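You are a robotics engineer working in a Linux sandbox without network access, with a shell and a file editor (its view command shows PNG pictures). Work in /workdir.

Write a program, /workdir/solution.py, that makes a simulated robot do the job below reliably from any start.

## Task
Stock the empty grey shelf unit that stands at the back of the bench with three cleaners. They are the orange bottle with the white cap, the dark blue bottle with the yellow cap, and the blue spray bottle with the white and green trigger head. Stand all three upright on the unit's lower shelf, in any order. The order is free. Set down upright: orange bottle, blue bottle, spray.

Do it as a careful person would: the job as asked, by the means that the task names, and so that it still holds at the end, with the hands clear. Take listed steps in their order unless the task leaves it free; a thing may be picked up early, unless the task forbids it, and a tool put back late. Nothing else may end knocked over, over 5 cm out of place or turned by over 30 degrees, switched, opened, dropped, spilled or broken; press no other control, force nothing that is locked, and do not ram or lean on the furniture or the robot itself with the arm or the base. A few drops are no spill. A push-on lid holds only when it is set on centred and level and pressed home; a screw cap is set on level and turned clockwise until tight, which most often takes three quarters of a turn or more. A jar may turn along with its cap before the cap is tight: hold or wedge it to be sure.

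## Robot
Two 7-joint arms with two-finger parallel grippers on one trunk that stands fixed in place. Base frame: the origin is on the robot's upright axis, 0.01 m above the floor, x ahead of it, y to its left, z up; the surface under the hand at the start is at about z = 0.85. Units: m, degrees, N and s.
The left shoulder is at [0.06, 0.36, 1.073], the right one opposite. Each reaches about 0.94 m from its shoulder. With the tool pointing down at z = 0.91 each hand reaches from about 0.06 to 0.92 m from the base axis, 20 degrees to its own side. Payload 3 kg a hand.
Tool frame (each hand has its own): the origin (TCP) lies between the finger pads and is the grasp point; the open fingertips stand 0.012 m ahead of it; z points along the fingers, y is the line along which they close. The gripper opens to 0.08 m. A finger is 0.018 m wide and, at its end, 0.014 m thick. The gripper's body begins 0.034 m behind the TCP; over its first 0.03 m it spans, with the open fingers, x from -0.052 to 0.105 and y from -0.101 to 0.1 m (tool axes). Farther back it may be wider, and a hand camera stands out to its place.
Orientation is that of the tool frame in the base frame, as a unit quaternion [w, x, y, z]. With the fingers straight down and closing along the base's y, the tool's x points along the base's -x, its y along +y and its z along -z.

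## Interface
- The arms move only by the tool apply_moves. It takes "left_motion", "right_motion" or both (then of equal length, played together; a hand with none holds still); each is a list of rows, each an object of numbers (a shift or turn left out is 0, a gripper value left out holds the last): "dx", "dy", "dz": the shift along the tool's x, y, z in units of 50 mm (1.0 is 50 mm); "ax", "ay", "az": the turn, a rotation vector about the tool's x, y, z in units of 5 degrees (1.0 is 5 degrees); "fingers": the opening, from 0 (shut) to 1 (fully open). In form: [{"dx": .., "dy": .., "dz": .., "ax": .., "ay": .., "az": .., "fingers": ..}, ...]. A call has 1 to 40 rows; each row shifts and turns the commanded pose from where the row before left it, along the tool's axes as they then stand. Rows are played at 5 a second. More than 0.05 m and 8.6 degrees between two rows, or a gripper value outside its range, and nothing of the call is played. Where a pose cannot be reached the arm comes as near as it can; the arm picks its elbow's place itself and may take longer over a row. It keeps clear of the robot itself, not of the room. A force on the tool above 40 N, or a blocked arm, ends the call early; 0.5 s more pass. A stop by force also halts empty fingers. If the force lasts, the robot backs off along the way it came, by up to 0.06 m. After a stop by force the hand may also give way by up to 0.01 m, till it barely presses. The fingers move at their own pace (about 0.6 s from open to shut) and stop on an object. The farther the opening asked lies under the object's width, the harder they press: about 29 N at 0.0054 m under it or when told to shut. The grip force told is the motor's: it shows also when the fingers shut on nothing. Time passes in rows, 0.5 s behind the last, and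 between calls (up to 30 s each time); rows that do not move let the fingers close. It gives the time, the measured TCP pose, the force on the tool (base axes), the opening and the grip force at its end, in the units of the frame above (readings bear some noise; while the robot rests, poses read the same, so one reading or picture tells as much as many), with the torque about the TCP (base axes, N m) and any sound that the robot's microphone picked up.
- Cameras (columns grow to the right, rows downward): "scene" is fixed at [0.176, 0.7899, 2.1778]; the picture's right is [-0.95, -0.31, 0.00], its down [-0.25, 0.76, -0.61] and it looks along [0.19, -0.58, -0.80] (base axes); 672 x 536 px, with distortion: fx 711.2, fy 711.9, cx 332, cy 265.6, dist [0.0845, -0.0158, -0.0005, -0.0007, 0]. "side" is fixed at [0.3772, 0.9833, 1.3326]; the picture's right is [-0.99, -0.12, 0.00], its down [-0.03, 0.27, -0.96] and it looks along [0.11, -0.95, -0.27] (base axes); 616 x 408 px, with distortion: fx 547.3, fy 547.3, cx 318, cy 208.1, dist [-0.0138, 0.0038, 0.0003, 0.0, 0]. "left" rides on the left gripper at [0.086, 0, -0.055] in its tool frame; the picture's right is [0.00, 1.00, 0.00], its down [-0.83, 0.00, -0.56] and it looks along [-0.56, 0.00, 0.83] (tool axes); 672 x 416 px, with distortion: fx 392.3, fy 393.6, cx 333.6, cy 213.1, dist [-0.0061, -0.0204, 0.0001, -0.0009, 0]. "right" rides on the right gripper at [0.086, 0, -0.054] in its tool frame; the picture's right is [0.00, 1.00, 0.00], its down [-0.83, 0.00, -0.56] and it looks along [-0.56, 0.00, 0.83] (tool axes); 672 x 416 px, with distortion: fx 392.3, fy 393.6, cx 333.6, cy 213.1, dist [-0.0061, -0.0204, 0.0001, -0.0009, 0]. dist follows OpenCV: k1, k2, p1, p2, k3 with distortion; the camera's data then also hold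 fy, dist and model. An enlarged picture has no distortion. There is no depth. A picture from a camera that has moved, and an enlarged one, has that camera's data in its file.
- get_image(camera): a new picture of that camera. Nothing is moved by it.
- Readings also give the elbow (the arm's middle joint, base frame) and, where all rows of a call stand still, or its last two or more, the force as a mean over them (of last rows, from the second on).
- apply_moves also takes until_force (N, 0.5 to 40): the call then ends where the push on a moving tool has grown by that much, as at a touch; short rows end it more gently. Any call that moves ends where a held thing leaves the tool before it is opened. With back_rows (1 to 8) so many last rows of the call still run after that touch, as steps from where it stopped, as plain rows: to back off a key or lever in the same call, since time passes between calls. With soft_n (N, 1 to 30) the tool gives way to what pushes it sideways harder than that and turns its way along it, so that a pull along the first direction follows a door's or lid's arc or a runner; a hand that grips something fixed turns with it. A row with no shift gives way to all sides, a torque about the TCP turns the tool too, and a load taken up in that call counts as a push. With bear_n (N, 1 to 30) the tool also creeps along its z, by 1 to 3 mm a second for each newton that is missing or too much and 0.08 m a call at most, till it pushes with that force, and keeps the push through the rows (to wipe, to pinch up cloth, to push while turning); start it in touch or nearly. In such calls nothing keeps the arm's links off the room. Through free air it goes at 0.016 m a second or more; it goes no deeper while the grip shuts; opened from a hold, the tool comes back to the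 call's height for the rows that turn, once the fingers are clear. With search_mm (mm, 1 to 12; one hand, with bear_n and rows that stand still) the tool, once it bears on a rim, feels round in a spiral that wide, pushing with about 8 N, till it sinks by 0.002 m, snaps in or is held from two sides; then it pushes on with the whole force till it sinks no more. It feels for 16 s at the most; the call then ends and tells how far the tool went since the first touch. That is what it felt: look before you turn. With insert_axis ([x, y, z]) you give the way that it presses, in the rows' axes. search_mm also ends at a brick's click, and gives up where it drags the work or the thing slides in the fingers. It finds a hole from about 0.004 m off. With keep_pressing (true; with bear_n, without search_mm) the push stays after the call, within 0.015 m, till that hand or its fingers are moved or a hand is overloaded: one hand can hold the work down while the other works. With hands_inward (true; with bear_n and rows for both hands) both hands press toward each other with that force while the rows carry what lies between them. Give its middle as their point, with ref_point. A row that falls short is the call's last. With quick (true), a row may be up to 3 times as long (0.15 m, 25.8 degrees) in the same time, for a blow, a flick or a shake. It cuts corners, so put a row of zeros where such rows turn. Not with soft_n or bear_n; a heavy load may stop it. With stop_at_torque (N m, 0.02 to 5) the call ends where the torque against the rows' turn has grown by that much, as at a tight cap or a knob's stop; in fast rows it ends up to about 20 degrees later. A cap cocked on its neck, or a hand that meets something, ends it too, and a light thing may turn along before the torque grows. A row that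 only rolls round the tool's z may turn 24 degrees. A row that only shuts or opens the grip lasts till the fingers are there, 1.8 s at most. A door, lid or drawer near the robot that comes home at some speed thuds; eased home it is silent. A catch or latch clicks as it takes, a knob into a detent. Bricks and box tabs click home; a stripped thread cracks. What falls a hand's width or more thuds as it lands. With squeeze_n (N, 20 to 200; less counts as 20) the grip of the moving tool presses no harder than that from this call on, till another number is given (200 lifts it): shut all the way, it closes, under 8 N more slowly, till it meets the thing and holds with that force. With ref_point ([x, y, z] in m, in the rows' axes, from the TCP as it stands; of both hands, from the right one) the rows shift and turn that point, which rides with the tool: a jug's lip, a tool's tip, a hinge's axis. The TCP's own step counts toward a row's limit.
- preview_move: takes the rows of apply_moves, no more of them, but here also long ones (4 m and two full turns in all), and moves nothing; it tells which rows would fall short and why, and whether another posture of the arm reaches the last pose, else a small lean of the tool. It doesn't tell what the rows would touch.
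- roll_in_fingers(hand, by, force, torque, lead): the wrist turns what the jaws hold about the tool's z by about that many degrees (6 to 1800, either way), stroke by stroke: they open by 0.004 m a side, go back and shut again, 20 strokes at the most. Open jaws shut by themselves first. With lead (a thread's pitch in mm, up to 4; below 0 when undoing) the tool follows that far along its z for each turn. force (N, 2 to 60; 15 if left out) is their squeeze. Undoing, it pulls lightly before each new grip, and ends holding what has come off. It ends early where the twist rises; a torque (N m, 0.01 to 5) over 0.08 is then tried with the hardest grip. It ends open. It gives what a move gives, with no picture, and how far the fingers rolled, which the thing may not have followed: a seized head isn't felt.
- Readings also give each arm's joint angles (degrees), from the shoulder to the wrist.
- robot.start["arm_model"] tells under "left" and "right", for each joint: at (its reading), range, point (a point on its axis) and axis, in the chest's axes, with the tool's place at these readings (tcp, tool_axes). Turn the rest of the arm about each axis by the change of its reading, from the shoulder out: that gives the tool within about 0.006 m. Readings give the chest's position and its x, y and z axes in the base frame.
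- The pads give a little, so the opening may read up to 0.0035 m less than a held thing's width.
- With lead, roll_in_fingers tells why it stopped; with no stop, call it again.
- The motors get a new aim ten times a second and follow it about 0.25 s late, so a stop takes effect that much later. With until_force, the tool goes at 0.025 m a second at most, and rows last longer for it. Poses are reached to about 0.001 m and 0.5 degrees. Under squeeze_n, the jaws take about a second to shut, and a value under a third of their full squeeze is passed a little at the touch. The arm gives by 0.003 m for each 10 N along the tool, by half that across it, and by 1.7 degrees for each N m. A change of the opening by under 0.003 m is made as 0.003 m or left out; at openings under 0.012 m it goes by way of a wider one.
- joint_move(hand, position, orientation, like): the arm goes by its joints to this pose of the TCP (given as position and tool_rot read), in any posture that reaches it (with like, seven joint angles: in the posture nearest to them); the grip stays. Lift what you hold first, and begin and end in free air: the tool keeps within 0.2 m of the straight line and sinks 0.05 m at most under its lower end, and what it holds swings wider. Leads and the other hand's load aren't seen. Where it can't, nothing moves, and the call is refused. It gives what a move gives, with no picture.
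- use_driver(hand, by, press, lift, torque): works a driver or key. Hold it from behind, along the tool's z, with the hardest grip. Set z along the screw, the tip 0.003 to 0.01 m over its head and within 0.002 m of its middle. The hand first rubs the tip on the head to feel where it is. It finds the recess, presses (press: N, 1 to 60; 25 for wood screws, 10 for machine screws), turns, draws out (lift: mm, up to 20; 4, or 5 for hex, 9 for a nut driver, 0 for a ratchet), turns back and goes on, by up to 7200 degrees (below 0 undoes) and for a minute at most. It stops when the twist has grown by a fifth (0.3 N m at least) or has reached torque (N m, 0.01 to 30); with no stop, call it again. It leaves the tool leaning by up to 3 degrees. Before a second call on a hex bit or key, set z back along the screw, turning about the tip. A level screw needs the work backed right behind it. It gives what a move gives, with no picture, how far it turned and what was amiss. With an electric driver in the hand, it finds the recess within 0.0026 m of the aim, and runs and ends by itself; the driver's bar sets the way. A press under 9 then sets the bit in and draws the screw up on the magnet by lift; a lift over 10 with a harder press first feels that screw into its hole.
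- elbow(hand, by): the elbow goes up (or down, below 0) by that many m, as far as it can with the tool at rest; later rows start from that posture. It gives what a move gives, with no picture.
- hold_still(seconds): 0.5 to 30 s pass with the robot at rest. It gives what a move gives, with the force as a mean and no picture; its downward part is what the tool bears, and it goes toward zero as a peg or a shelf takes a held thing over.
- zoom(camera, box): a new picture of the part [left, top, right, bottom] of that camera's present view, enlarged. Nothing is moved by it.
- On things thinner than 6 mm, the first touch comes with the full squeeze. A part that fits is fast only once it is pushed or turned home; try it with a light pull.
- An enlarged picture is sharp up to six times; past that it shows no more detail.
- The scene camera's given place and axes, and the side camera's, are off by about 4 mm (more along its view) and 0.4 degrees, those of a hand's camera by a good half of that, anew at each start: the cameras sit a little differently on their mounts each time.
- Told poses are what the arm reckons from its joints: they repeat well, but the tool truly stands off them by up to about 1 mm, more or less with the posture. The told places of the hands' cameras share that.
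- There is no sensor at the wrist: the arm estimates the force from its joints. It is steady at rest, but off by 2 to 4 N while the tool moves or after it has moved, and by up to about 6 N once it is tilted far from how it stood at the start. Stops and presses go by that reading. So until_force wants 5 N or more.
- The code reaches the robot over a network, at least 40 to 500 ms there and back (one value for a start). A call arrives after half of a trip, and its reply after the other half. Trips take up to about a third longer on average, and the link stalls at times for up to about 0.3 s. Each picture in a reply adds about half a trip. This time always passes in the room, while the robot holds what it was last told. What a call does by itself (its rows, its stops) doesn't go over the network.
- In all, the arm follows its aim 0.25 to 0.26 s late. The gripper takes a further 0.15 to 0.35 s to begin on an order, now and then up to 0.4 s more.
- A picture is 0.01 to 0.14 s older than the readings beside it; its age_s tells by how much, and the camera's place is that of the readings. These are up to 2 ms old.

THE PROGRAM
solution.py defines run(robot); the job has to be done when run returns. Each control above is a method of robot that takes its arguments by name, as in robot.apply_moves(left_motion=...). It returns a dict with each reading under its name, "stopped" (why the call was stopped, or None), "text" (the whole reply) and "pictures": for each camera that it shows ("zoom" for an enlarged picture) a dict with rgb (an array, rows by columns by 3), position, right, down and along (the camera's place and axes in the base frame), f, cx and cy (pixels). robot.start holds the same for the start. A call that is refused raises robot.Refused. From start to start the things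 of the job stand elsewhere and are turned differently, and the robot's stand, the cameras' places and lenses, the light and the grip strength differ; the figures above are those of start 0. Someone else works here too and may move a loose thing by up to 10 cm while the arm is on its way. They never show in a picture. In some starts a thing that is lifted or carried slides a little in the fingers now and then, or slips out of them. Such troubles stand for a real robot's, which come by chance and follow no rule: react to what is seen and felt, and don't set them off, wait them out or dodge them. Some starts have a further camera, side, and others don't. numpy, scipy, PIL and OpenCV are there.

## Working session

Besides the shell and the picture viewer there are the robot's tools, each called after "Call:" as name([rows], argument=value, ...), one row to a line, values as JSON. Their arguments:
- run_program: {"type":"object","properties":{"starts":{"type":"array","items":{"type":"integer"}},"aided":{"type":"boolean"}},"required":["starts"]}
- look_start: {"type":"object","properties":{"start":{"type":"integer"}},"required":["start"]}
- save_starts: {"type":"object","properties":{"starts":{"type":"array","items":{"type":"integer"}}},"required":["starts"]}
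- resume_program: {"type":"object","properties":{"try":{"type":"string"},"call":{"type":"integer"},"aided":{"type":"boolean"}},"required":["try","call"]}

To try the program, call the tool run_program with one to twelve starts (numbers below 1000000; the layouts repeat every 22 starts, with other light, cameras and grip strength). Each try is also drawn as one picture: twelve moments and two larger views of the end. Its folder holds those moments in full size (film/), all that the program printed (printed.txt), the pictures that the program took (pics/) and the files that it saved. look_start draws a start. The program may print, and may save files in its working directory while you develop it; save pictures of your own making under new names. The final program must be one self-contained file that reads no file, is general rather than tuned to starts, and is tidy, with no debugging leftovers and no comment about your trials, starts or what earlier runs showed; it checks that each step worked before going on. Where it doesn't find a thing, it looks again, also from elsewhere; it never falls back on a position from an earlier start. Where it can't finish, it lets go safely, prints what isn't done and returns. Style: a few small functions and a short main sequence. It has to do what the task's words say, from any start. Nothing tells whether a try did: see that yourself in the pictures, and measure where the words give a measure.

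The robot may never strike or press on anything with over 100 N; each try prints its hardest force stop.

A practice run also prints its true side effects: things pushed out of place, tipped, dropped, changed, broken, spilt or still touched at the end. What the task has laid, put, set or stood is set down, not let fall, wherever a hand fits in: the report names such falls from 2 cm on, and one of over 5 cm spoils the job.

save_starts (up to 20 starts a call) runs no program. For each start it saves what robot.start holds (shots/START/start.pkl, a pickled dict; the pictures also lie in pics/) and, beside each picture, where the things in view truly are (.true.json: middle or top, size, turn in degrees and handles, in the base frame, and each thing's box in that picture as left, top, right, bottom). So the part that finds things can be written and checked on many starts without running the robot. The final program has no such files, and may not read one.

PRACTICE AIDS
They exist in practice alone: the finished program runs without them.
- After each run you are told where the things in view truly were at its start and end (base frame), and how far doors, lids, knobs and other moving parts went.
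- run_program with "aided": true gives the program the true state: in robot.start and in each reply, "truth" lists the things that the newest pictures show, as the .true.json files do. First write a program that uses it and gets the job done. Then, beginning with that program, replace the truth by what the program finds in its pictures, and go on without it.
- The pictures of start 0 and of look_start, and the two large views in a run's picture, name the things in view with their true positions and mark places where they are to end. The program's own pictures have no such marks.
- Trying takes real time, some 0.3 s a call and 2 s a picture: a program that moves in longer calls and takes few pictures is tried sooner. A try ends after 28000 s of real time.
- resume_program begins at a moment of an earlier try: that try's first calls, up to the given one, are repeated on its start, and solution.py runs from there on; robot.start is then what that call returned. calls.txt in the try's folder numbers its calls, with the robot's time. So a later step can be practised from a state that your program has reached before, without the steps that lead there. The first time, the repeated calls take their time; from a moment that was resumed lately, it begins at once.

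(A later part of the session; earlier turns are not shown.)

```bash
cd /workdir; sed -n 1,330p solution.py
```

```text
"""Stands three cleaners upright on the lower shelf of the shelf unit.

The hand cameras survey the bench; one collision-free move is planned from what they show and is carried out;
then the bench is surveyed again, until all three bottles are seen standing on the shelf.
"""
import contextlib
import itertools
from collections import namedtuple

import cv2
import numpy as np
from scipy.spatial.transform import Rotation

# ---------------------------------------------------------------- shapes

HANDS = {"left": 1, "right": -1}
UP = np.array([0.0, 0.0, 1.0])

# The shelf unit in its own frame: origin on the lower board's middle, x inward, y to the left.
LOWER, HEADROOM, TOP, FRONT, BACK, SIDE = 0.07, 0.311, 0.43, -0.079, 0.08, 0.308
ROOM = [((-0.66, 0.3), (-2, 0.34), (-0.2, -LOWER)),           # bench
        ((FRONT, BACK), (-SIDE, SIDE), (-LOWER, 0)),          # lower board
        ((FRONT, BACK), (-SIDE, SIDE), (HEADROOM, TOP)),      # upper board
        ((FRONT, BACK), (SIDE - .01, SIDE), (-LOWER, TOP)),   # side panels
        ((FRONT, BACK), (-SIDE, .01 - SIDE), (-LOWER, TOP)),
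        ((BACK, 0.3), (-2, 2), (-1, 1)),                      # wall
        ((-0.34, 0.3), (0.6, 2), (-1, 1.2)),                  # racking
        ((-0.25, 0.1), (-0.7, -0.41), (-LOWER, 0.15))]        # labeller
PITCH = 0.125

# A grip on a standing bottle: height over its foot, stand-off from its axis, dip of the tool, headings against
# its wide side, and a penalty. Only grips on the flat faces fit under the upper board. They are high, so that the
# bottle hangs below them; on the spray the trigger leaves room for that only from behind.
Grip = namedtuple("Grip", "height standoff dip headings penalty")
ALONG, ASKEW, ACROSS, ROUND = (0, 180), (-12, 12, 168, 192), (70, 90, 110, 250, 270, 290), tuple(range(0, 360, 30))
# Boxes (middle, half sizes) round it, its grips when it stands, and those (height, dip) on its neck when it lies.
Bottle = namedtuple("Bottle", "boxes faces tops necks")
BOTTLES = {
    "orange bottle": Bottle(
        boxes=[((0, 0, .099), (.044, .023, .099)), ((0, 0, .215), (.019, .019, .015))],
        faces=[Grip(.160, .014, 22, ALONG, 0), Grip(.166, .012, 35, ALONG, .1), Grip(.166, .016, 35, ASKEW, 2)],
        tops=[Grip(.210, 0, 90, ROUND, .1), Grip(.210, 0, 65, ROUND, .2), Grip(.212, 0, 40, ROUND, .4)],
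        necks=[(.212, dip) for dip in (40, 30, 20, 10, 0, -10)]),
    "blue bottle": Bottle(
        boxes=[((0, 0, .07), (.04, .023, .07)), ((0, 0, .178), (.022, .016, .038))],
        faces=[Grip(.112, .008, 22, ALONG, 0), Grip(.114, .013, 35, ALONG, .1), Grip(.114, .016, 35, ASKEW, 2)],
        tops=[Grip(.188, 0, 90, ROUND, .2), Grip(.187, 0, 65, ROUND, .2), Grip(.184, 0, 40, ROUND, .3)],
        necks=[(.184, dip) for dip in (40, 30, 20, 10, 0, -10)] + [(.15, 15), (.15, 0)]),
    "spray": Bottle(
        boxes=[((0, 0, .095), (.042, .024, .095)), ((-.008, 0, .224), (.051, .016, .034))],
        faces=[Grip(.135, .007, 22, [180], 0), Grip(.128, .011, 35, [180], .1), Grip(.128, .014, 35, ASKEW[2:], 2)],
        tops=[Grip(.239, 0, 90, ALONG, .1), Grip(.243, 0, 65, ALONG, .2), Grip(.243, 0, 65, ASKEW, .6),
              Grip(.241, .006, 35, [180], .4), Grip(.162, .004, 18, ACROSS, 3), Grip(.105, .018, 35, (-12, 0, 12), 3)],
        necks=[(.16, dip) for dip in (15, 8, 0, -10)] + [(.145, 8), (.145, 0), (.145, -10)]),
}

# The hand as balls (x, y, z, radius) in its tool frame: body, camera, box, wrist; and the open fingers.
HAND = np.array([(0, y, z, r) for y in (-.08, -.04, 0, .04, .08) for z, r in ((-.055, .023), (-.078, .028))]
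                + [(.09, 0, -.066, .023), (.05, 0, -.085, .02), (-.036, 0, -.054, .021), (-.036, 0, -.076, .021)]
                + [(0, 0, z, .048) for z in (-.125, -.165, -.205, -.25)] + [(0, -.055, -.12, .035)]
                + [(0, s * y, z, r) for s in (-1, 1) for y, z, r in ((.047, 0, .006), (.053, -.02, .01))])


# ---------------------------------------------------------------- geometry
# A tool pose is (x, y, z, heading, dip): the fingers always close along a level line.
# A place is (origin, axes); a bottle's origin is the middle of its foot.

def spin(degrees):
    c, s = np.cos(np.radians(degrees)), np.sin(np.radians(degrees))
    return np.array([[c, -s, 0], [s, c, 0], [0, 0, 1]])


def wrap(degrees):
    return (degrees + 180) % 360 - 180


def bearing(vector):
    return np.degrees(np.arctan2(vector[1], vector[0]))


def grid(*ranges):
    return np.stack(np.meshgrid(*ranges), -1).reshape(-1, len(ranges))


def tool_axes(poses):
    h, d = np.radians(poses[..., 3]), np.radians(poses[..., 4])
    z = np.stack([np.cos(h) * np.cos(d), np.sin(h) * np.cos(d), -np.sin(d)], -1)
    y = np.stack([-np.sin(h), np.cos(h), 0 * h], -1)
    return np.stack([np.cross(y, z), y, z], -1)


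def between(keys, step=0.03, turn=6.0):
    """Poses along straight lines through the key poses, at most a step and a turn apart."""
    poses = [np.array(keys[0], float)]
    for a, b in zip(keys, keys[1:]):
        rows = max(np.linalg.norm(b[:3] - a[:3]) / step, np.linalg.norm(b[3:] - a[3:]) / turn)
        poses += list(np.linspace(a, b, int(np.ceil(rows)) + 1)[1:])
    return np.array(poses)


def shifted(pose, by):
    return pose + np.r_[by, 0, 0]


def mirrored(pose, hand):
    return np.multiply(pose, (1, HANDS[hand], 1, HANDS[hand], 1))


def upright(place):
    return place[1][2, 2] > 0.985


def waist(place):
    return place[0] + 0.13 * place[1][:, 2]


def local(point, shelf):
    return (point[:3] - shelf[0]) @ shelf[1]


def on_bench(x, y, shelf):
    return shelf[0] + shelf[1] @ (x, y, -LOWER)


def shelved(place, shelf):
    x, y, z = local(place[0], shelf)
    return upright(place) and FRONT + 0.025 < x < BACK and abs(y) < SIDE and abs(z) < 0.015


def placed(balls, origins, axes):
    """The balls of a moving frame at all of its places."""
    middles = origins[:, None] + balls[:, :3] @ axes.transpose(0, 2, 1)
    return np.c_[middles.reshape(-1, 3), np.tile(balls[:, 3], len(origins))]


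def gaps(balls, boxes):
    """For each box (middle, axes, half sizes), the least distance of the balls from it."""
    outside = np.array([np.abs((balls[:, :3] - middle) @ axes) - half for middle, axes, half in boxes])
    return (np.linalg.norm(np.maximum(outside, 0), axis=2) + np.minimum(outside.max(2), 0) - balls[:, 3]).min(1)


def boxes_at(place, boxes):
    return [(place[0] + place[1] @ middle, place[1], np.array(half)) for middle, half in boxes]


def hand_balls(poses):
    return placed(HAND, poses[:, :3], tool_axes(poses))


def bottle_balls(name):
    return np.array([(middle[0] + x, 0, middle[2] + z, thick) for middle, (wide, thick, tall) in BOTTLES[name].boxes
                     for x in np.linspace(-1, 1, 3) * (wide - thick)
                     for z in np.linspace(-1, 1, 4) * max(tall - thick, 0)])


class Arm:
    """The kinematics of one arm, to tell beforehand whether it can follow a path."""

    def __init__(self, start, hand):
        model = start["arm_model"][hand]
        self.zero, self.limits = np.radians(model["at"]), np.radians(model["range"])
        self.points = np.array(model["point"]) + start["chest position"]
        self.axes = np.array(model["axis"]) / np.linalg.norm(model["axis"], axis=1, keepdims=True)
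        self.tcp, self.tool = np.add(model["tcp"], start["chest position"]), np.array(model["tool_axes"]).T
        self.rest = self.follow(self.zero, between([np.r_[self.tcp, 0, 90], mirrored(PARK, hand)]))[-1]

    def forward(self, angles):
        turns = Rotation.from_rotvec(self.axes * (angles - self.zero)[:, None]).as_matrix()
        R, t, points, axes = np.eye(3), np.zeros(3), [], []
        for point, axis, turn in zip(self.points, self.axes, turns):
            points.append(R @ point + t)
            axes.append(R @ axis)
            R = R @ turn
            t = points[-1] - R @ point
        return R @ self.tcp + t, R @ self.tool, np.array(points), np.array(axes)

    def follow(self, angles, poses):
        """Joint angles along the poses, or None where a joint nears its limit or the reach ends."""
        track = []
        for pose, aim in zip(poses, tool_axes(poses)):
            for _ in range(8):
                p, R, points, axes = self.forward(angles)
                error = np.r_[pose[:3] - p, 0.3 * cv2.Rodrigues(aim @ R.T)[0].ravel()]
                if np.linalg.norm(error) < 0.002:
                    break
                J = np.c_[np.cross(axes, p - points), 0.3 * axes].T
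                angles = angles + J.T @ np.linalg.solve(J @ J.T + 1e-4 * np.eye(6), error)
            else:
                return None
            room = np.degrees(np.minimum(angles - self.limits[:, 0], self.limits[:, 1] - angles))
            if room.min() < 6 or np.degrees(angles[3]) < 38:
                return None
            track.append(angles)
        return np.array(track)

    def balls(self, angles):
        _, _, points, axes = self.forward(angles)
        wrist = [(*(points[5] + s * axes[5]), 0.058) for s in (-0.06, 0, 0.06)]
        return np.array(wrist + [(*p, 0.08) for p in np.linspace(points[5], points[3], 6)[1:]])


# ---------------------------------------------------------------- planning

PARK = (0.30, 0.33, 1.45, -20, 100)
LOW, MARGIN = 0.03, 0.012
# The robot's own parts as the left arm meets them, in the base frame.
OWN_SHOULDER = [((.04, .36, .9), (.13, .13, .3))]
OTHER_ARM = [((.02, -.36, 1), (.16, .13, .5)), ((.2, -.36, 1.65), (.22, .16, .24))]
World = namedtuple("World", "shelf places clutter tried", defaults=[()])
# carry: the tool's key poses from the grip to the set-down. pinch: false where the shut fingers only push.
Move = namedtuple("Move", "name hand carry cost pinch", defaults=[True])


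def way_out(pose, hand, shelf):
    """Key poses from a grip back to the parking pose: off the bottle, clear of the shelf unit, up."""
    way = tool_axes(pose)[:, 2]
    if way[2] > -0.62:
        way = way * (1, 1, 0) / np.hypot(*way[:2])
    back = shifted(pose, -0.07 * way)
    out = shifted(back, -shelf[1][:, 0] * max(local(back, shelf)[0] + 0.23, 0))
    return [back, out, np.r_[out[:2], shelf[0][2] + 0.32, out[3:]], mirrored(PARK, hand)]


def grip_pose(foot, heading, grip):
    return np.r_[foot + spin(heading) @ (-grip.standoff, 0, grip.height), heading, grip.dip]


def natural(heading, hand):
    """The heading within the turn that this hand's wrist is likeliest to reach."""
    return wrap(heading + 30 * HANDS[hand]) - 30 * HANDS[hand]


def in_range(pose, hand):
    return -135 < pose[3] * HANDS[hand] < 75


def holds(name, world, arms, grips):
    """The ways (hand, grip, pose, penalty) in which these arms can get at a standing bottle and lift it."""
    foot, axes = world.places[name]
    found = []
    for hand, grip in itertools.product(arms, grips):
        for turn in grip.headings:
            take = grip_pose(foot, natural(bearing(axes[:, 0]) + turn, hand), grip)
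            if in_range(take, hand) and works(Move(name, hand, [take, shifted(take, LOW * UP), take], 0), world, arms):
                found.append((hand, grip, take, grip.penalty + 0.3 * abs(np.sin(np.radians(turn)))))
    return found


def routes(start, end):
    """Ways across the bench from one pose to another: low and straight, low with a bend, or over everything."""
    a, b = shifted(start, LOW * UP), shifted(end, LOW * UP)
    yield [a, b], 0
    for side in (-0.1, 0.1):
        yield [a, shifted((a + b) / 2, spin(bearing(b - a)) @ (0, side, 0)), b], 0.25
    for lift, risk in ((0.095, 0.5), (0.29, 5)):
        yield [shifted(start, lift * UP), shifted(end, lift * UP)], risk


def shelvings(name, ways, world):
    """Moves that take a standing bottle by its flat faces and set it on the lower board."""
    origin, axes = world.shelf
    spots = itertools.product((-0.01, -0.024), open_slots(world))
    for (hand, grip, take, penalty), (x, y), slant in itertools.product(ways, spots, range(2, 45, 6)):
        if grip in BOTTLES[name].faces:
            put = grip_pose(origin + axes @ (x, y, 0), bearing(axes[:, 0]) - slant * HANDS[hand], grip)
            over = shifted(put, min(0.034, 0.19 - grip.height) * UP)
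            before = shifted(over, -(0.155 + x) * axes[:, 0])
            cost = penalty + np.linalg.norm(before[:2] - take[:2]) + (abs(put[3] - take[3]) + slant) / 400 - 5 * x
            for route, risk in routes(take, np.r_[before[:2], take[2:]]):
                yield Move(name, hand, [take, *route, before, over, put], cost + risk)


def shifts(name, ways, world, goal):
    """Moves that set a standing bottle down elsewhere on the bench, to be gripped along the goal's x."""
    for (hand, grip, take, penalty), side in itertools.product(ways, BOTTLES[name].faces[0].headings):
        turn = bearing(goal[1][:, 0]) - bearing(world.places[name][1][:, 0]) - side
        put = grip_pose(goal[0], natural(take[3] + turn, hand), grip)
        if in_range(put, hand):
            for route, risk in routes(take, put):
                yield Move(name, hand, [take, *route, put], penalty + risk + abs(put[3] - take[3]) / 600)


def lying(name, world):
    """How a fallen bottle lies: the lower edge of its foot, the bearing of its head from there, and its rise."""
    foot, axis = world.places[name][0], world.places[name][1][:, 2]
    floor = world.shelf[0][2] - (LOWER if foot[2] < world.shelf[0][2] else 0)
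    rise = np.degrees(np.arcsin(axis[2])) if abs(axis[2]) > 0.06 else 0
    return np.r_[foot[:2] + 0.021 * axis[2] * axis[:2] / np.hypot(*axis[:2]), floor], bearing(axis), rise


def by_the_neck(name, stages):
    """Moves that lead a fallen bottle by its neck through these ways of lying."""
    toward = stages[0][1]
    for hand, (neck, dip), sense in itertools.product(HANDS, BOTTLES[name].necks, (-1, 1)):
        carry = []
        for edge, aim, rise in stages:
            ahead, up, _ = spin(rise) @ (neck, 0.021, 0)
            heading = natural(toward + 90 + 90 * sense, hand) + aim - toward
            carry.append(np.r_[edge + spin(aim) @ (ahead, 0, up), heading, 90 + sense * (rise - dip)])
        if all(in_range(pose, hand) for pose in carry):
            yield Move(name, hand, carry + carry[-1:], max(abs(pose[4] - 90) for pose in carry) / 200 - 10 * neck + 3)


def raising(name, world, arms):
    """A move that tips a fallen bottle up about the edge of its foot."""
    edge, toward, rise = lying(name, world)
    x, y, _ = local(edge, world.shelf)
    if -0.62 < x < -0.12 and -0.6 < y < 0.3:
        return cheapest(by_the_neck(name, [(edge, toward, r) for r in np.linspace(rise, 87, 7)]), world, arms)


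def dragging(name, world, arms):
    """A move that drags a fallen bottle to where it can be raised."""
    edge, toward, rise = lying(name, world)
    lifted = [(edge, toward, rise), (edge, toward, rise + 5)]
    goals = [(on_bench(x, y, world.shelf) - 0.1 * spin(aim)[:, 0], toward + wrap(aim - toward))
             for x, y, aim in grid((-.53, -.46, -.39, -.32), np.arange(-.24, .25, .08), (-120, -90, -60, 60, 90, 120))]
    if cheapest(by_the_neck(name, lifted), world, arms):
        for goal, aim in sorted(goals, key=lambda g: np.linalg.norm(g[0] - edge) + abs(g[1] - toward) / 300):
            stages = lifted + [(np.r_[goal[:2], edge[2]], aim, rise + 5), (goal, aim, 1)]
            move = cheapest(by_the_neck(name, stages), world, arms)
            if move and raising(name, after(move, world), arms):
                return move


def raking(name, world, arms):
    """A move that hooks the shut fingers behind a fallen bottle and swings it away from the shelf unit."""
    (foot, axes), moves = world.places[name], []
    # Where along the bottle the fingers go, how far off its axis, and about where along it the bottle then turns.
    hooks = (BOTTLES[name].necks[0][0], 0.042, 0.03), (0.11, 0.066, -0.3), (0.04, 0.066, 0.2)
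```

```bash
cd /workdir; sed -n 330,640p solution.py
```

```text
    hooks = (BOTTLES[name].necks[0][0], 0.042, 0.03), (0.11, 0.066, -0.3), (0.04, 0.066, 0.2)
    for hand, (along, off, pivot), side, slant, dip, length in itertools.product(
            HANDS, hooks, (-1, 1), range(-60, 61, 15), (56, 65, 90), (0.05, 0.1)):
        pull, turn = bearing(axes[:, 2]) + 90 * side, side * np.degrees(length / (along - pivot))
        hook = np.r_[foot + along * axes[:, 2] + spin(pull) @ (-off, 0, 0.009), natural(pull + 180 + slant, hand), dip]
        hinge = foot + pivot * axes[:, 2]
        end = np.r_[hinge + spin(turn) @ (hook[:3] - hinge), hook[3] + turn, dip]
        if abs(wrap(pull - bearing(world.shelf[1][:, 0]))) > 115 and in_range(hook, hand):
            cost = abs(slant) / 900 - length - along
            moves.append(Move(name, hand, [hook, end, shifted(end, 0.06 * UP)], cost, pinch=False))
    return cheapest(moves, world, arms) if local(waist((foot, axes)), world.shelf)[0] > -0.24 else None


def carried(place, poses):
    """The places of a bottle along poses, gripped at the first of them."""
    turns = tool_axes(poses) @ tool_axes(poses[0]).T
    return poses[:, :3] + turns @ (place[0] - poses[0, :3]), turns @ place[1]


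def after(move, world):
    """The world as this move would leave it."""
    feet, axes = carried(world.places[move.name], np.array(move.carry))
    return world._replace(places={**world.places, move.name: (feet[-1], axes[-1])})


def obstacles(name, world):
    """Boxes round everything but this bottle; the bench and the lower board come first."""
    room = boxes_at(world.shelf, [(np.mean(spans, 1), np.ptp(spans, axis=1) / 2) for spans in ROOM])
    others = [box for other, place in world.places.items() if other != name
              for box in boxes_at(place, BOTTLES[other].boxes)]
    return room + world.clutter + others


def load_clear(move, world, things):
    """Whether the bottle stays over the bench and comes no closer to anything than the margin, or than it is now."""
    for keys, near in ((move.carry[:-1], things[1:2]), (move.carry, things[2:])):
        feet, axes = carried(world.places[move.name], between(keys))
        load = placed(bottle_balls(move.name), feet, axes)
        at_rest = gaps(load[:len(load) // len(feet)], near)
        if np.any(gaps(load, near) < np.minimum(MARGIN, at_rest - 0.003)):
            return False
    x, y, _ = ((feet + 0.1 * axes[:, :, 2] - world.shelf[0]) @ world.shelf[1]).T
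    return x.min() > min(x[0], -0.58) - 0.01 and y.max() < max(y[0], 0.26) + 0.01


def arm_clear(move, world, things, arm):
    """Whether the arm can go to the bottle, carry it and come back with the hand and the forearm clear."""
    name, hand, carry = move[:3]
    come, leave = way_out(carry[0], hand, world.shelf)[::-1], way_out(carry[-1], hand, world.shelf)
    for keys, own in ((come, world.places[name]), (leave, after(move, world).places[name])):
        if gaps(hand_balls(between(keys)), boxes_at(own, BOTTLES[name].boxes)).min() < 0.005:
            return False
    poses = between(come + carry + leave)
    body, margin = hand_balls(poses), MARGIN if move.pinch else 0.002
    track = arm.follow(arm.rest, poses) if gaps(body, things).min() >= margin else None
    if track is None:
        return False
    links, side = np.vstack([arm.balls(angles) for angles in track]), (np.zeros(3), np.diag([1, HANDS[hand], 1]))
    return (gaps(links, things).min() >= MARGIN and gaps(body, boxes_at(side, OWN_SHOULDER)).min() > 0
            and gaps(np.vstack([body, links]), boxes_at(side, OTHER_ARM)).min() > 0)


def repeats(move, tried):
    return sum(np.all(np.abs(other.carry[0] - move.carry[0]) < (.01, .01, .005, 5, 3)) for other in tried)


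def works(move, world, arms):
    """Whether the move is free of collisions and its grip hasn't already been tried twice."""
    things = obstacles(move.name, world)
    return (repeats(move, world.tried) < 2 and load_clear(move, world, things)
            and arm_clear(move, world, things, arms[move.hand]))


def cheapest(moves, world, arms, limit=np.inf):
    return next((m for m in sorted(moves, key=lambda m: m.cost) if m.cost < limit and works(m, world, arms)), None)


def open_slots(world):
    """The slot nearest the robot's midline comes first, then neighbours: the hand needs room on its outer side."""
    filled = [local(place[0], world.shelf)[1] for place in world.places.values() if shelved(place, world.shelf)]
    if not filled:
        return [PITCH * np.clip(np.round(-world.shelf[0][1] / PITCH), -1, 1)]
    beside = np.clip([y + step for y in filled for step in (-PITCH, PITCH)], -0.18, 0.18)
    return [y for y in beside if np.abs(np.subtract(filled, y)).min() > 0.11]


def all_holds(world, arms):
    return {name: holds(name, world, arms, BOTTLES[name].faces + BOTTLES[name].tops)
            for name, place in world.places.items() if upright(place) and not shelved(place, world.shelf)}


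def ready(name, hand, goal, world, arms):
    """Whether this hand could shelve the bottle from there, even if it stood turned a little."""
    worlds = [world._replace(places={**world.places, name: (goal[0], goal[1] @ spin(t))}) for t in (180, 174, 186)]
    arm, grips = {hand: arms[hand]}, BOTTLES[name].faces[:2]
    return all(cheapest(shelvings(name, holds(name, w, arm, grips), w), w, arm, limit=1) for w in worlds)


def toward_shelf(world, arms, ways, limit):
    """A move that shelves a bottle, or else one that sets it before the shelf, turned so that the next move can."""
    move = cheapest([m for name in ways for m in shelvings(name, ways[name], world)], world, arms, limit)
    goals, middle = [], np.mean(open_slots(world) or [0])
    for name, hand, x, y, slant in itertools.product(
            ways, HANDS, (-.2, -.27, -.35), (-.14, -.07, 0, .07, .14), (42, 60, 22)):
        goal = on_bench(x, middle + y, world.shelf), world.shelf[1] @ spin(-slant * HANDS[hand])
        goals.append((np.linalg.norm(goal[0] - world.places[name][0]) + np.hypot(x + .2, y), name, hand, goal))
    for _, name, hand, goal in sorted(goals, key=lambda g: g[0]):
        if not move and ways[name] and ready(name, hand, goal, world, arms):
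            move = cheapest(shifts(name, ways[name], world, goal), world, arms, limit)
    return move


def out_of_the_way(world, arms, ways, limit):
    """A move that sets a bottle aside so that one of them can go toward the shelf."""
    rng = np.random.default_rng(0)
    for _, name in itertools.product(range(16), ways):
        spot = on_bench(rng.uniform(-.56, -.2), rng.uniform(-.38, .26), world.shelf)
        move = cheapest(shifts(name, ways[name], world, (spot, spin(rng.uniform(0, 360)))), world, arms, limit)
        if move and toward_shelf(after(move, world), arms, all_holds(after(move, world), arms), limit):
            return move


def next_move(world, arms):
    """Fallen bottles come first; then the moves of least risk. None when nothing is left or nothing is possible."""
    move, ways = None, all_holds(world, arms)
    for plan, name in itertools.product((raising, dragging, raking), world.places):
        move = move or (not upright(world.places[name]) and plan(name, world, arms))
    for limit, plan in itertools.product((2, 5, np.inf), (toward_shelf, out_of_the_way)):
        move = move or plan(world, arms, ways, limit)
    return move


# ---------------------------------------------------------------- seeing

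# The usual play of a hand camera on its mount: three shifts (m) and three turns (rad).
MOUNT_PLAY = np.repeat([0.0025, 0.0045], 3)
# Hue from and to, least saturation and least chroma, after white balance.
COLOURS = {"orange": (-12, 22, .40, .20), "yellow": (27, 55, .50, .25), "green": (120, 172, .35, .10),
           "blue": (198, 235, .30, .18)}
# Colours along each bottle's axis, by height.
PROBES = {"orange bottle": {"orange": (.02, .06, .10, .14, .18)},
          "blue bottle": {"blue": (.03, .08, .12, .15), "yellow": (.187,)},
          "spray": {"blue": (.07, .10, .125, .15), "green": (.205,)}}
# Convex parts: the shade they have more of than their surroundings, and rings (z, half width, half thickness, x).
PARTS = {
    "orange bottle": [("red", [(0, .040, .020, 0), (.006, .043, .0225, 0), (.17, .043, .0225, 0),
                               (.187, .034, .021, 0), (.197, .019, .017, 0)]),
                      ("bright", [(.2, .018, .018, 0), (.23, .018, .018, 0)])],
    "blue bottle": [("blue", [(0, .037, .020, 0), (.006, .040, .0225, 0), (.11, .040, .0225, 0),
                              (.14, .030, .019, 0), (.173, .012, .012, 0)]),
                    ("red", [(.175, .014, .014, 0), (.194, .014, .014, 0), (.213, .004, .004, .006)])],
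    "spray": [("blue", [(.003, .039, .021, 0), (.08, .039, .021, 0), (.12, .032, .020, 0), (.158, .021, .018, 0)]),
              ("green", [(.196, .015, .015, 0), (.215, .015, .015, 0)]),
              ("green", [(.239, .007, .009, -.051), (.255, .007, .009, -.051)]),
              ("bright", [(.233, .044, .012, -.001), (.258, .040, .012, -.005)])],
}


def white_of(picture):
    pixels = picture["rgb"][:320:4, ::4].reshape(-1, 3)
    return np.median(pixels[pixels.min(1) >= np.percentile(pixels.min(1), 75)], 0)


class View:
    """A hand camera's picture as maps of colours and shades, with the fingers masked out."""

    def __init__(self, picture, hand, white):
        self.hand, self.f, cx, cy = hand, picture["f"], picture["cx"], picture["cy"]
        self.lens = np.array([[self.f, 0, cx], [0, picture.get("fy", self.f), cy], [0, 0, 1]])
        self.told = np.array([picture[k] for k in ("position", "right", "down", "along")])
        rgb = cv2.undistort(picture["rgb"], self.lens, np.array(picture.get("dist", np.zeros(5)), float))
        self.grey = cv2.cvtColor(rgb, cv2.COLOR_RGB2GRAY)
        rgb = cv2.GaussianBlur((rgb / white).astype(np.float32), (0, 0), 0.7)
        self.clear = np.zeros(rgb.shape[:2], np.uint8)
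        self.clear[4:315, 4:-4] = self.clear[315:-4, 205:455] = 1
        hue, saturation, value = cv2.split(cv2.cvtColor(rgb, cv2.COLOR_RGB2HSV))
        self.blobs = {}
        for colour, (low, high, least, chroma) in COLOURS.items():
            mask = ((hue - low) % 360 < high - low) & (saturation > least) & (saturation * value > chroma)
            mask = cv2.dilate(cv2.erode(mask * self.clear, np.ones((3, 3))), np.ones((7, 7)))
            for contour in cv2.findContours(mask, cv2.RETR_EXTERNAL, cv2.CHAIN_APPROX_SIMPLE)[0]:
                cv2.fillConvexPoly(mask, cv2.convexHull(contour), 1)
            self.blobs[colour] = cv2.GaussianBlur(mask.astype(np.float32), (0, 0), 5) * self.clear
        r, g, b = cv2.split(rgb)
        self.shades = {"bright": np.log((r + g + b) / 3 + 0.1), "red": np.clip(2 * (r - b), .05, .8),
                       "blue": np.clip(2 * (b - r), .05, .8), "green": 2 * (2 * g - r - b),
                       "slate": np.clip(5 * (b - r) / (b + r + .05), 0, 0.7)}
        self.slopes = {}

    def mounted(self, offsets):
        """Sets the camera's place: the told one, shifted and turned by its hand's offset. Returns the view."""
        self.position = self.told[0] + offsets[self.hand][:3] @ self.told[1:]
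        self.matrix = self.lens @ Rotation.from_rotvec(offsets[self.hand][3:]).as_matrix() @ self.told[1:]
        return self

    def rays(self, pixels):
        rays = np.c_[pixels, np.ones(len(pixels))] @ np.linalg.inv(self.matrix).T
        return rays / np.linalg.norm(rays, axis=1, keepdims=True)

    def project(self, points):
        p = (points - self.position) @ self.matrix.T
        return p[..., :2] / np.maximum(p[..., 2:], 0.02)

    def read(self, image, pixels):
        u, v = (np.clip(np.rint(pixels[..., k]), 0, image.shape[1 - k] - 1).astype(int) for k in (0, 1))
        return image[v, u]

    def steps(self, shade, blur, pixels, ways):
        """From 0 to 1: how clearly the shade steps up along these unit directions at these pixels."""
        if (shade, blur) not in self.slopes:
            down, right = np.gradient(cv2.GaussianBlur(self.shades[shade], (0, 0), blur))
            self.slopes[shade, blur] = (right + 1j * down) * self.clear * blur
        slope = self.read(self.slopes[shade, blur], pixels) * np.conj(ways)
        step = np.maximum(slope.real - np.abs(slope.imag), 0)
        return step / (step + 0.1)


def shared_features(views):
    """For each two views, the pixels at which they seem to show the same details."""
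    sift, pairs = cv2.SIFT_create(1000, contrastThreshold=0.01), {}
    features = [(view, *sift.detectAndCompute(view.grey, view.clear)) for view in views]
    for (a, spots_a, looks_a), (b, spots_b, looks_b) in itertools.combinations(features, 2):
        if min(len(spots_a), len(spots_b)) > 1:
            nearest = cv2.BFMatcher().knnMatch(looks_a, looks_b, 2)
            pairs[a, b] = np.reshape([spots_a[best.queryIdx].pt + spots_b[best.trainIdx].pt
                                      for best, second in nearest if best.distance < 0.8 * second.distance], (-1, 4))
    return pairs


def ray_misses(pairs, offsets):
    """The angles by which the rays to the same detail pass each other."""
    misses = []
    for (a, b), pixels in pairs.items():
        base = b.mounted(offsets).position - a.mounted(offsets).position
        p, q = a.rays(pixels[:, :2]), b.rays(pixels[:, 2:])
        misses += list(np.cross(p, q) @ base / np.linalg.norm(np.c_[np.cross(p, base), np.cross(q, base)], axis=1))
    return np.array(misses)


def calibrate(views):
    """How far each hand's camera sits off its told place, found by making the views agree with each other."""
    def offsets(shares):
        return dict(zip(HANDS, shares.reshape(2, 6) * MOUNT_PLAY))

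    pairs, shares = shared_features(views), np.zeros(12)
    misses = ray_misses(pairs, offsets(shares))
    J = np.array([ray_misses(pairs, offsets(unit)) - misses for unit in np.eye(12)]).T
    for spread in np.geomspace(0.01, 0.0012, 20):
        weights = (0.002 * (1 + ((misses + J @ shares) / spread) ** 2)) ** -2
        shares = -np.linalg.solve(J.T * weights @ J + np.eye(12), J.T * weights @ misses)
    return offsets(shares)


def leftward(a, b):
    """Unit directions, as complex numbers, to the left of the lines from pixels a to pixels b."""
    way = (b - a) @ np.array([-1j, 1])
    return way / (np.abs(way) + 1e-9)


def edge_support(views, outlines, poses, blur):
    """How well an upright thing's outlines, which have more of a shade on their left, fit at each (x, y, z, turn)."""
    axes = Rotation.from_euler("z", poses[:, 3:], degrees=True).as_matrix().transpose(0, 2, 1)
    support = []
    for view, (shade, corners) in itertools.product(views, outlines):
        for a, b in zip(corners, corners[1:]):
            pixels = view.project(poses[:, None, :3] + np.linspace(a, b, 12)[1:-1] @ axes)
            support.append(view.steps(shade, blur, pixels, leftward(pixels[:, :1], pixels[:, -1:])).mean(1))
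    return np.mean(support, 0)


def fit_edges(views, outlines, poses, steps):
    """The best of these poses, refined in ever finer steps, as a place; and its support."""
    best = poses[np.argmax(edge_support(views, outlines, poses, 4))]
    for shrink, blur in ((0.5, 3), (0.25, 2), (0.12, 1.5), (0.06, 1.5)):
        poses = best + np.unique(grid(*[np.arange(-3, 4)] * 4) * steps, axis=0) * shrink
        support = edge_support(views, outlines, poses, blur)
        best = poses[np.argmax(support)]
    return (best[:3], spin(best[3])), support.max()


def find_shelf(views):
    rim = (SIDE, .4), (SIDE, .19), (SIDE, -.021), (0, -.021), (-SIDE, -.021), (-SIDE, .19), (-SIDE, .4)
    outlines = [("slate", [(FRONT, y, z) for y, z in rim]),
                ("bright", [(FRONT, y, HEADROOM) for y in (SIDE, 0, -SIDE)])]
    poses = grid(np.arange(0.78, 1.02, .015), np.arange(-0.25, 0.36, .015), np.arange(0.90, 0.97, .015),
                 np.arange(-15, 16, 3))
    place, support = fit_edges(views, outlines, poses, (.015, .015, .015, 3))
    return place if support > 0.1 else None


def find_carton(views, shelf):
    """The small white carton on the bench, as a list of boxes to keep clear of."""
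    lid = [(.03 * x, .03 * y, .115) for x, y in ((1, 1), (-1, 1), (-1, -1), (1, -1), (1, 1))]
    spots = shelf[0] + grid(np.arange(-0.6, -0.1, .008), np.arange(-0.42, 0.3, .008), [-LOWER]) @ shelf[1].T
    poses = np.vstack([np.c_[spots, np.full(len(spots), turn)] for turn in range(0, 90, 15)])
    place, support = fit_edges(views, [("bright", lid)], poses, (.01, .01, 0, 15))
    return boxes_at(place, [((0, 0, .0575), (.03, .03, .0575))]) if support > 0.1 else []


def rings(sections):
    circle = np.c_[np.cos(np.arange(24) * np.pi / 12), np.sin(np.arange(24) * np.pi / 12)]
    oval = np.sign(circle) * np.abs(circle) ** 0.85
    return np.vstack([np.c_[oval * (a, b) + (x, 0), np.full(len(oval), z)] for z, a, b, x in sections])


def outline_matches(view, name, place, reach):
    """Points of the bottle's outlines in a view, the planes through the edges seen near them, and their clarity."""
    free = view.clear.copy()
    parts = [(shade, place[0] + rings(sections) @ place[1].T) for shade, sections in PARTS[name]]
    for shade, points in sorted(parts, key=lambda part: np.linalg.norm(part[1].mean(0) - view.position)):
        pixels = np.clip(view.project(points), -3000, 3000)
```

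```bash
cd /workdir; sed -n 640,899p solution.py
```

```text
        pixels = np.clip(view.project(points), -3000, 3000)
        hull = cv2.convexHull(pixels.astype(np.float32), clockwise=True, returnPoints=False)[:, 0]
        loop = np.r_[hull, hull[0]]
        scale = view.f / np.linalg.norm(points.mean(0) - view.position)
        length = np.r_[0, np.cumsum(np.linalg.norm(np.diff(pixels[loop], axis=0), axis=1))]
        at = np.arange(0, length[-1], 0.005 * scale)
        outline = np.stack([np.interp(at, length, c) for c in points[loop].T], -1)
        inward = leftward(pixels[loop[:-1]], pixels[loop[1:]])[np.searchsorted(length, at, "right") - 1]
        shown = view.read(free, view.project(outline)) > 0
        cv2.fillConvexPoly(free, np.rint(pixels[hull]).astype(np.int32), 0)
        outline, inward = outline[shown], inward[shown]
        normals, offsets = np.c_[inward.real, inward.imag], np.linspace(-1, 1, 25)
        lines = view.project(outline)[:, None] + (reach * scale * offsets)[:, None] * normals[:, None]
        steps = view.steps(shade, 1.5, lines, inward[:, None]) * (1 - 0.4 * offsets ** 2)
        found = lines[np.arange(len(lines)), steps.argmax(1)]
        planes = np.c_[normals, -(normals * found).sum(1)] @ view.matrix
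        planes /= np.linalg.norm(planes, axis=1, keepdims=True)
        yield np.c_[outline, planes, ((view.position - outline) * planes).sum(1), steps.max(1)]


def fit_bottle(views, name, place, reaches=(.02, .015, .012, .008, .006, .004, .004)):
    """The place nearby at which the bottle's outlines fit the pictures best, and how well they do."""
    foot, axes = place
    for reach in reaches:
        matches = np.vstack([m for view in views for m in outline_matches(view, name, (foot, axes), reach)])
        points, planes, offsets, clarity = matches[:, :3], matches[:, 3:6], matches[:, 6], matches[:, 7]
        middle = waist((foot, axes))
        J, step = np.c_[planes, np.cross(points - middle, planes) / 0.05], np.zeros(6)
        for _ in range(4):
            weights = clarity ** 2 / (1 + ((offsets - J @ step) / (0.4 * reach)) ** 2)
            step = np.linalg.solve(J.T * weights @ J + 0.05 * np.eye(6), J.T * weights @ offsets)
        turn = Rotation.from_rotvec(step[3:] / 0.05).as_matrix()
        foot, axes = middle + step[:3] + turn @ (foot - middle), turn @ axes
    return (foot, axes), clarity.sum() / (len(clarity) + 40)


def likeness(views, name, feet, ups):
    """How much of the bottle's colours the pictures show along its axis, for each foot and direction."""
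    shares = []
    for colour, heights in PROBES[name].items():
        shown = hits = 0
        for view, height in itertools.product(views, heights):
            pixels = view.project(feet + height * ups)
            shown += view.read(view.clear, pixels) / len(heights)
            hits += view.read(view.blobs[colour], pixels) / len(heights)
        shares.append(hits / (shown + 0.7))
    return np.prod(shares, 0) ** (1 / len(shares))


def resting_places(shelf, standing):
    """Feet and axis directions of a bottle that stands, or that lies or leans, on the bench or the lower board."""
    step = 0.01 if standing else 0.02
    spots = np.vstack([grid(np.arange(-0.75, FRONT, step), np.arange(-0.65, 0.4, step), [-LOWER]),
                       grid(np.arange(FRONT, BACK, step), np.arange(-SIDE, SIDE, step), [0])])
    spots = shelf[0] + spots @ shelf[1].T
    ups = [UP] if standing else [spin(toward) @ (np.cos(rise), 0, np.sin(rise))
                                 for toward in range(0, 360, 15) for rise in (0, 0.4)]
    return np.tile(spots + UP * (0 if standing else 0.023), (len(ups), 1)), np.repeat(ups, len(spots), 0)


def candidates(views, name, shelf, standing):
    """Fits of the bottle, with their scores, from the places where its colours show best."""
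    feet, ups = resting_places(shelf, standing)
    score = likeness(views, name, feet, ups)
    for _ in range(2):
        k = np.argmax(score)
        if score[k] > 0.15:
            across = np.array([0, 1.0, 0]) if standing else np.cross(UP, ups[k]) / np.hypot(*ups[k, :2])
            axes = np.c_[across, np.cross(ups[k], across), ups[k]]
            for roll in range(0, 360, 45):
                place, clarity = fit_bottle(views, name, (feet[k], axes @ spin(roll)))
                yield clarity * np.sqrt(likeness(views, name, place[0], place[1][:, 2])), place
            score[(np.linalg.norm(feet - feet[k], axis=1) < 0.06) & (ups @ ups[k] > 0.7)] = 0


def find_bottles(views, shelf):
    places = {}
    for name in BOTTLES:
        fits = [fit for standing in (True, False) for fit in candidates(views, name, shelf, standing)]
        score, place = max(fits, key=lambda fit: fit[0], default=(0, None))
        if score > 0.2:
            floor = shelf[0][2] - (LOWER if local(place[0], shelf)[2] < -LOWER / 2 else 0)
            places[name] = (np.r_[waist(place)[:2], floor], spin(bearing(place[1][:, 0]))) if upright(place) else place
    return places


# ---------------------------------------------------------------- acting

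OPEN = 0.08
SURVEY = [(0.28, 0.30, 1.52, -42, 84), (0.44, 0.40, 1.50, -88, 85), (0.42, 0.22, 1.42, -18, 72)]
ELSEWHERE = [(0.50, 0.20, 1.37, -10, 62), (0.38, 0.20, 1.47, -10, 103), (0.40, 0.30, 1.47, 40, 90)]
# Metres and degrees a row. A load goes slowly, so that the hand can stop before it pushes over a bottle that slipped.
BRISK, STEADY, GENTLE = (0.04, 7), (0.02, 5), (0.006, 2)


class Rig:
    """The robot with its latest readings, moved in tool poses."""

    def __init__(self, robot):
        self.robot, self.now, self.whites, self.offsets = robot, robot.start, {}, {}
        self.arms = {hand: Arm(robot.start, hand) for hand in HANDS}

    def frame(self, hand):
        w, *xyz = self.now[hand + "_tool_rot"]
        return np.array(self.now[hand + "_position"]), Rotation.from_quat([*xyz, w]).as_matrix()

    def pose(self, hand):
        position, axes = self.frame(hand)
        heading = natural(bearing(axes[:, 1]) - 90, hand)
        ahead, _, rise = axes[:, 2] @ spin(heading)
        return np.r_[position, heading, 90 + bearing((-rise, -ahead))]

    def distance(self, hand, pose):
        return np.linalg.norm(self.frame(hand)[0] - pose[:3])

    def gap(self, hand):
        return self.now[hand + "_finger_gap"]

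    def holding(self, hand):
        return self.now[hand + "_grip_force"] > 5 and 0.012 < self.gap(hand) < 0.07

    def rows(self, hand, poses):
        """The steps from where the hand is through the poses, and one more to settle."""
        (position, axes), rows = self.frame(hand), []
        for pose, aim in zip(poses, tool_axes(poses)):
            shift = (pose[:3] - position) @ axes / 0.05
            turn = Rotation.from_matrix(axes.T @ aim).as_rotvec(degrees=True) / 5
            parts = 1 + int(max(np.linalg.norm(shift), np.linalg.norm(turn) / 1.7))
            rows += [dict(zip(("dx", "dy", "dz", "ax", "ay", "az"), (np.r_[shift, turn] / parts).tolist()))] * parts
            position, axes = pose[:3], aim
        rows.append({"dx": 0})
        if self.holding(hand):
            # Fingers aimed a little under the width hold firmly, but don't shoot a sliding bottle out as shut ones do.
            rows[0]["fingers"] = (self.gap(hand) - 0.0065) / OPEN
        return rows

    def play(self, paths, **options):
        """Moves one hand or both along equally long paths; tells whether they got to the end without a stop."""
        for first in range(1, max(map(len, paths.values())), 32):
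            parts = {hand: poses[first:first + 32] for hand, poses in paths.items()}
            motions = {hand + "_motion": self.rows(hand, part) for hand, part in parts.items()}
            self.now = self.robot.apply_moves(**motions, **options)
            if self.now["stopped"] or any(self.distance(hand, part[-1]) > 0.015 for hand, part in parts.items()):
                return False
        return True

    def go(self, hand, keys, pace, **options):
        return self.play({hand: between([self.pose(hand), *keys], *pace)}, **options)

    def both_to(self, pose):
        ends = {hand: [self.pose(hand), mirrored(pose, hand)] for hand in HANDS}
        count = max(len(between(keys, *BRISK)) for keys in ends.values())
        return self.play({hand: np.linspace(*ends[hand], count) for hand in HANDS})

    def fingers(self, hand, gap):
        if abs(self.gap(hand) - gap) > 0.003:
            self.now = self.robot.apply_moves(**{hand + "_motion": [{"fingers": gap / OPEN}]})

    def home(self, hand):
        """Puts the parked arm into the posture that its moves are planned from; tells whether it is near that."""
        rest, park = np.degrees(self.arms[hand].rest), mirrored(PARK, hand)
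        if np.abs(rest - self.now[hand + "_joint angles"]).max() > 3:
            *xyz, w = Rotation.from_matrix(tool_axes(park)).as_quat().tolist()
            with contextlib.suppress(self.robot.Refused):
                self.now = self.robot.joint_move(hand=hand, position=park[:3].tolist(), orientation=[w, *xyz],
                                                 like=rest.tolist())
        return np.abs(rest - self.now[hand + "_joint angles"]).max() < 20

    def look(self, hand):
        picture = self.robot.get_image(camera=hand)["pictures"][hand]
        return View(picture, hand, self.whites.setdefault(hand, white_of(picture)))


def survey(rig, shelf=None):
    """Looks the bench and the shelf over, also from elsewhere if something is missed. Returns the world and views."""
    views = []
    for poses in (SURVEY, ELSEWHERE):
        for pose in poses:
            rig.both_to(pose)
            views += [rig.look(hand) for hand in HANDS]
        rig.offsets = calibrate(views)
        views = [view.mounted(rig.offsets) for view in views]
        shelf = shelf or find_shelf(views)
        places, clutter = (find_bottles(views, shelf), find_carton(views, shelf)) if shelf else ({}, [])
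        if clutter and len(places) == len(BOTTLES):
            break
    rig.both_to(PARK)
    return World(shelf, places, clutter), views


def still_there(view, name, place):
    return fit_bottle([view], name, place, [0.005])[1] > 0.17


def take(rig, move, world, views, confirmed):
    """Goes to the bottle and takes hold of it. Returns the poses to carry it through, or None.

    It stops short if a close look misses the bottle, unless two surveys in a row have confirmed its place.
    """
    name, hand, carry = move[:3]
    back, out, up, _ = way_out(carry[0], hand, world.shelf)
    rig.fingers(hand, OPEN if move.pinch else 0)
    if not (rig.home(hand) and rig.go(hand, [up, out, back], BRISK)):
        return None
    close, seen = rig.look(hand).mounted(rig.offsets), world.places[name]
    if not confirmed and not still_there(close, name, seen):
        return None
    error = (waist(fit_bottle(views + [close], name, seen, (.008, .006, .004, .004))[0]) - waist(seen)) * (1, 1, 0)
    back, grip, *carry = [shifted(pose, error) for pose in [back, *carry]]
    if not rig.go(hand, [back, grip], GENTLE, until_force=15):
        return None
    rig.fingers(hand, 0)
    return carry if rig.holding(hand) == move.pinch else None


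def bring(rig, hand, carry, slack):
    """Carries the bottle and sets it down by feel: at its goal, or back on the bench if it slides or is blocked.

    The bottles taper, so a slide shows as fingers that have closed by more than the slack.
    """
    width, start, way_back = rig.gap(hand), rig.pose(hand), []
    for pose in between([start, *carry[:-1]], 0.1, 30)[1:]:
        if rig.gap(hand) < width - slack or not rig.go(hand, [pose], GENTLE):
            if rig.holding(hand):
                rig.go(hand, way_back, GENTLE)
            break
        way_back = [pose] + (way_back if pose[2] > start[2] + LOW + 0.004 else [])
    for _ in range(2):
        if rig.holding(hand) and rig.distance(hand, carry[-1]) > 0.008:
            rig.go(hand, [shifted(rig.pose(hand), -0.31 * UP)], GENTLE, until_force=8)


def let_go(rig, hand, shelf):
    """Opens the fingers and parks the hand; tells whether it came free."""
    for _ in range(3):
        rig.fingers(hand, OPEN)
        back, *rest = way_out(rig.pose(hand), hand, shelf)
        if rig.go(hand, [back], STEADY) and rig.go(hand, rest, BRISK):
            return True
    return False


def run(robot):
    rig, tried = Rig(robot), []
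    world, views = survey(rig)
    while world.shelf and len(tried) < 24 and (move := next_move(world._replace(tried=tried), rig.arms)):
        carry = take(rig, move, world, views, confirmed=repeats(move, tried[-1:]) > 0)
        tried.append(move)
        if carry and move.pinch:
            bring(rig, move.hand, carry, slack=0.0012 if upright(world.places[move.name]) else 0.0025)
        elif carry:
            rig.go(move.hand, carry, GENTLE)
        if not let_go(rig, move.hand, world.shelf):
            print(f"The {move.hand} hand is open but can't be drawn back.")
            break
        views.clear()
        world, views = survey(rig, world.shelf)
    missing = [name for name in BOTTLES if name not in world.places or not shelved(world.places[name], world.shelf)]
    print("Not on the lower shelf: " + ", ".join(missing) if missing else "All three stand on the lower shelf.")
```

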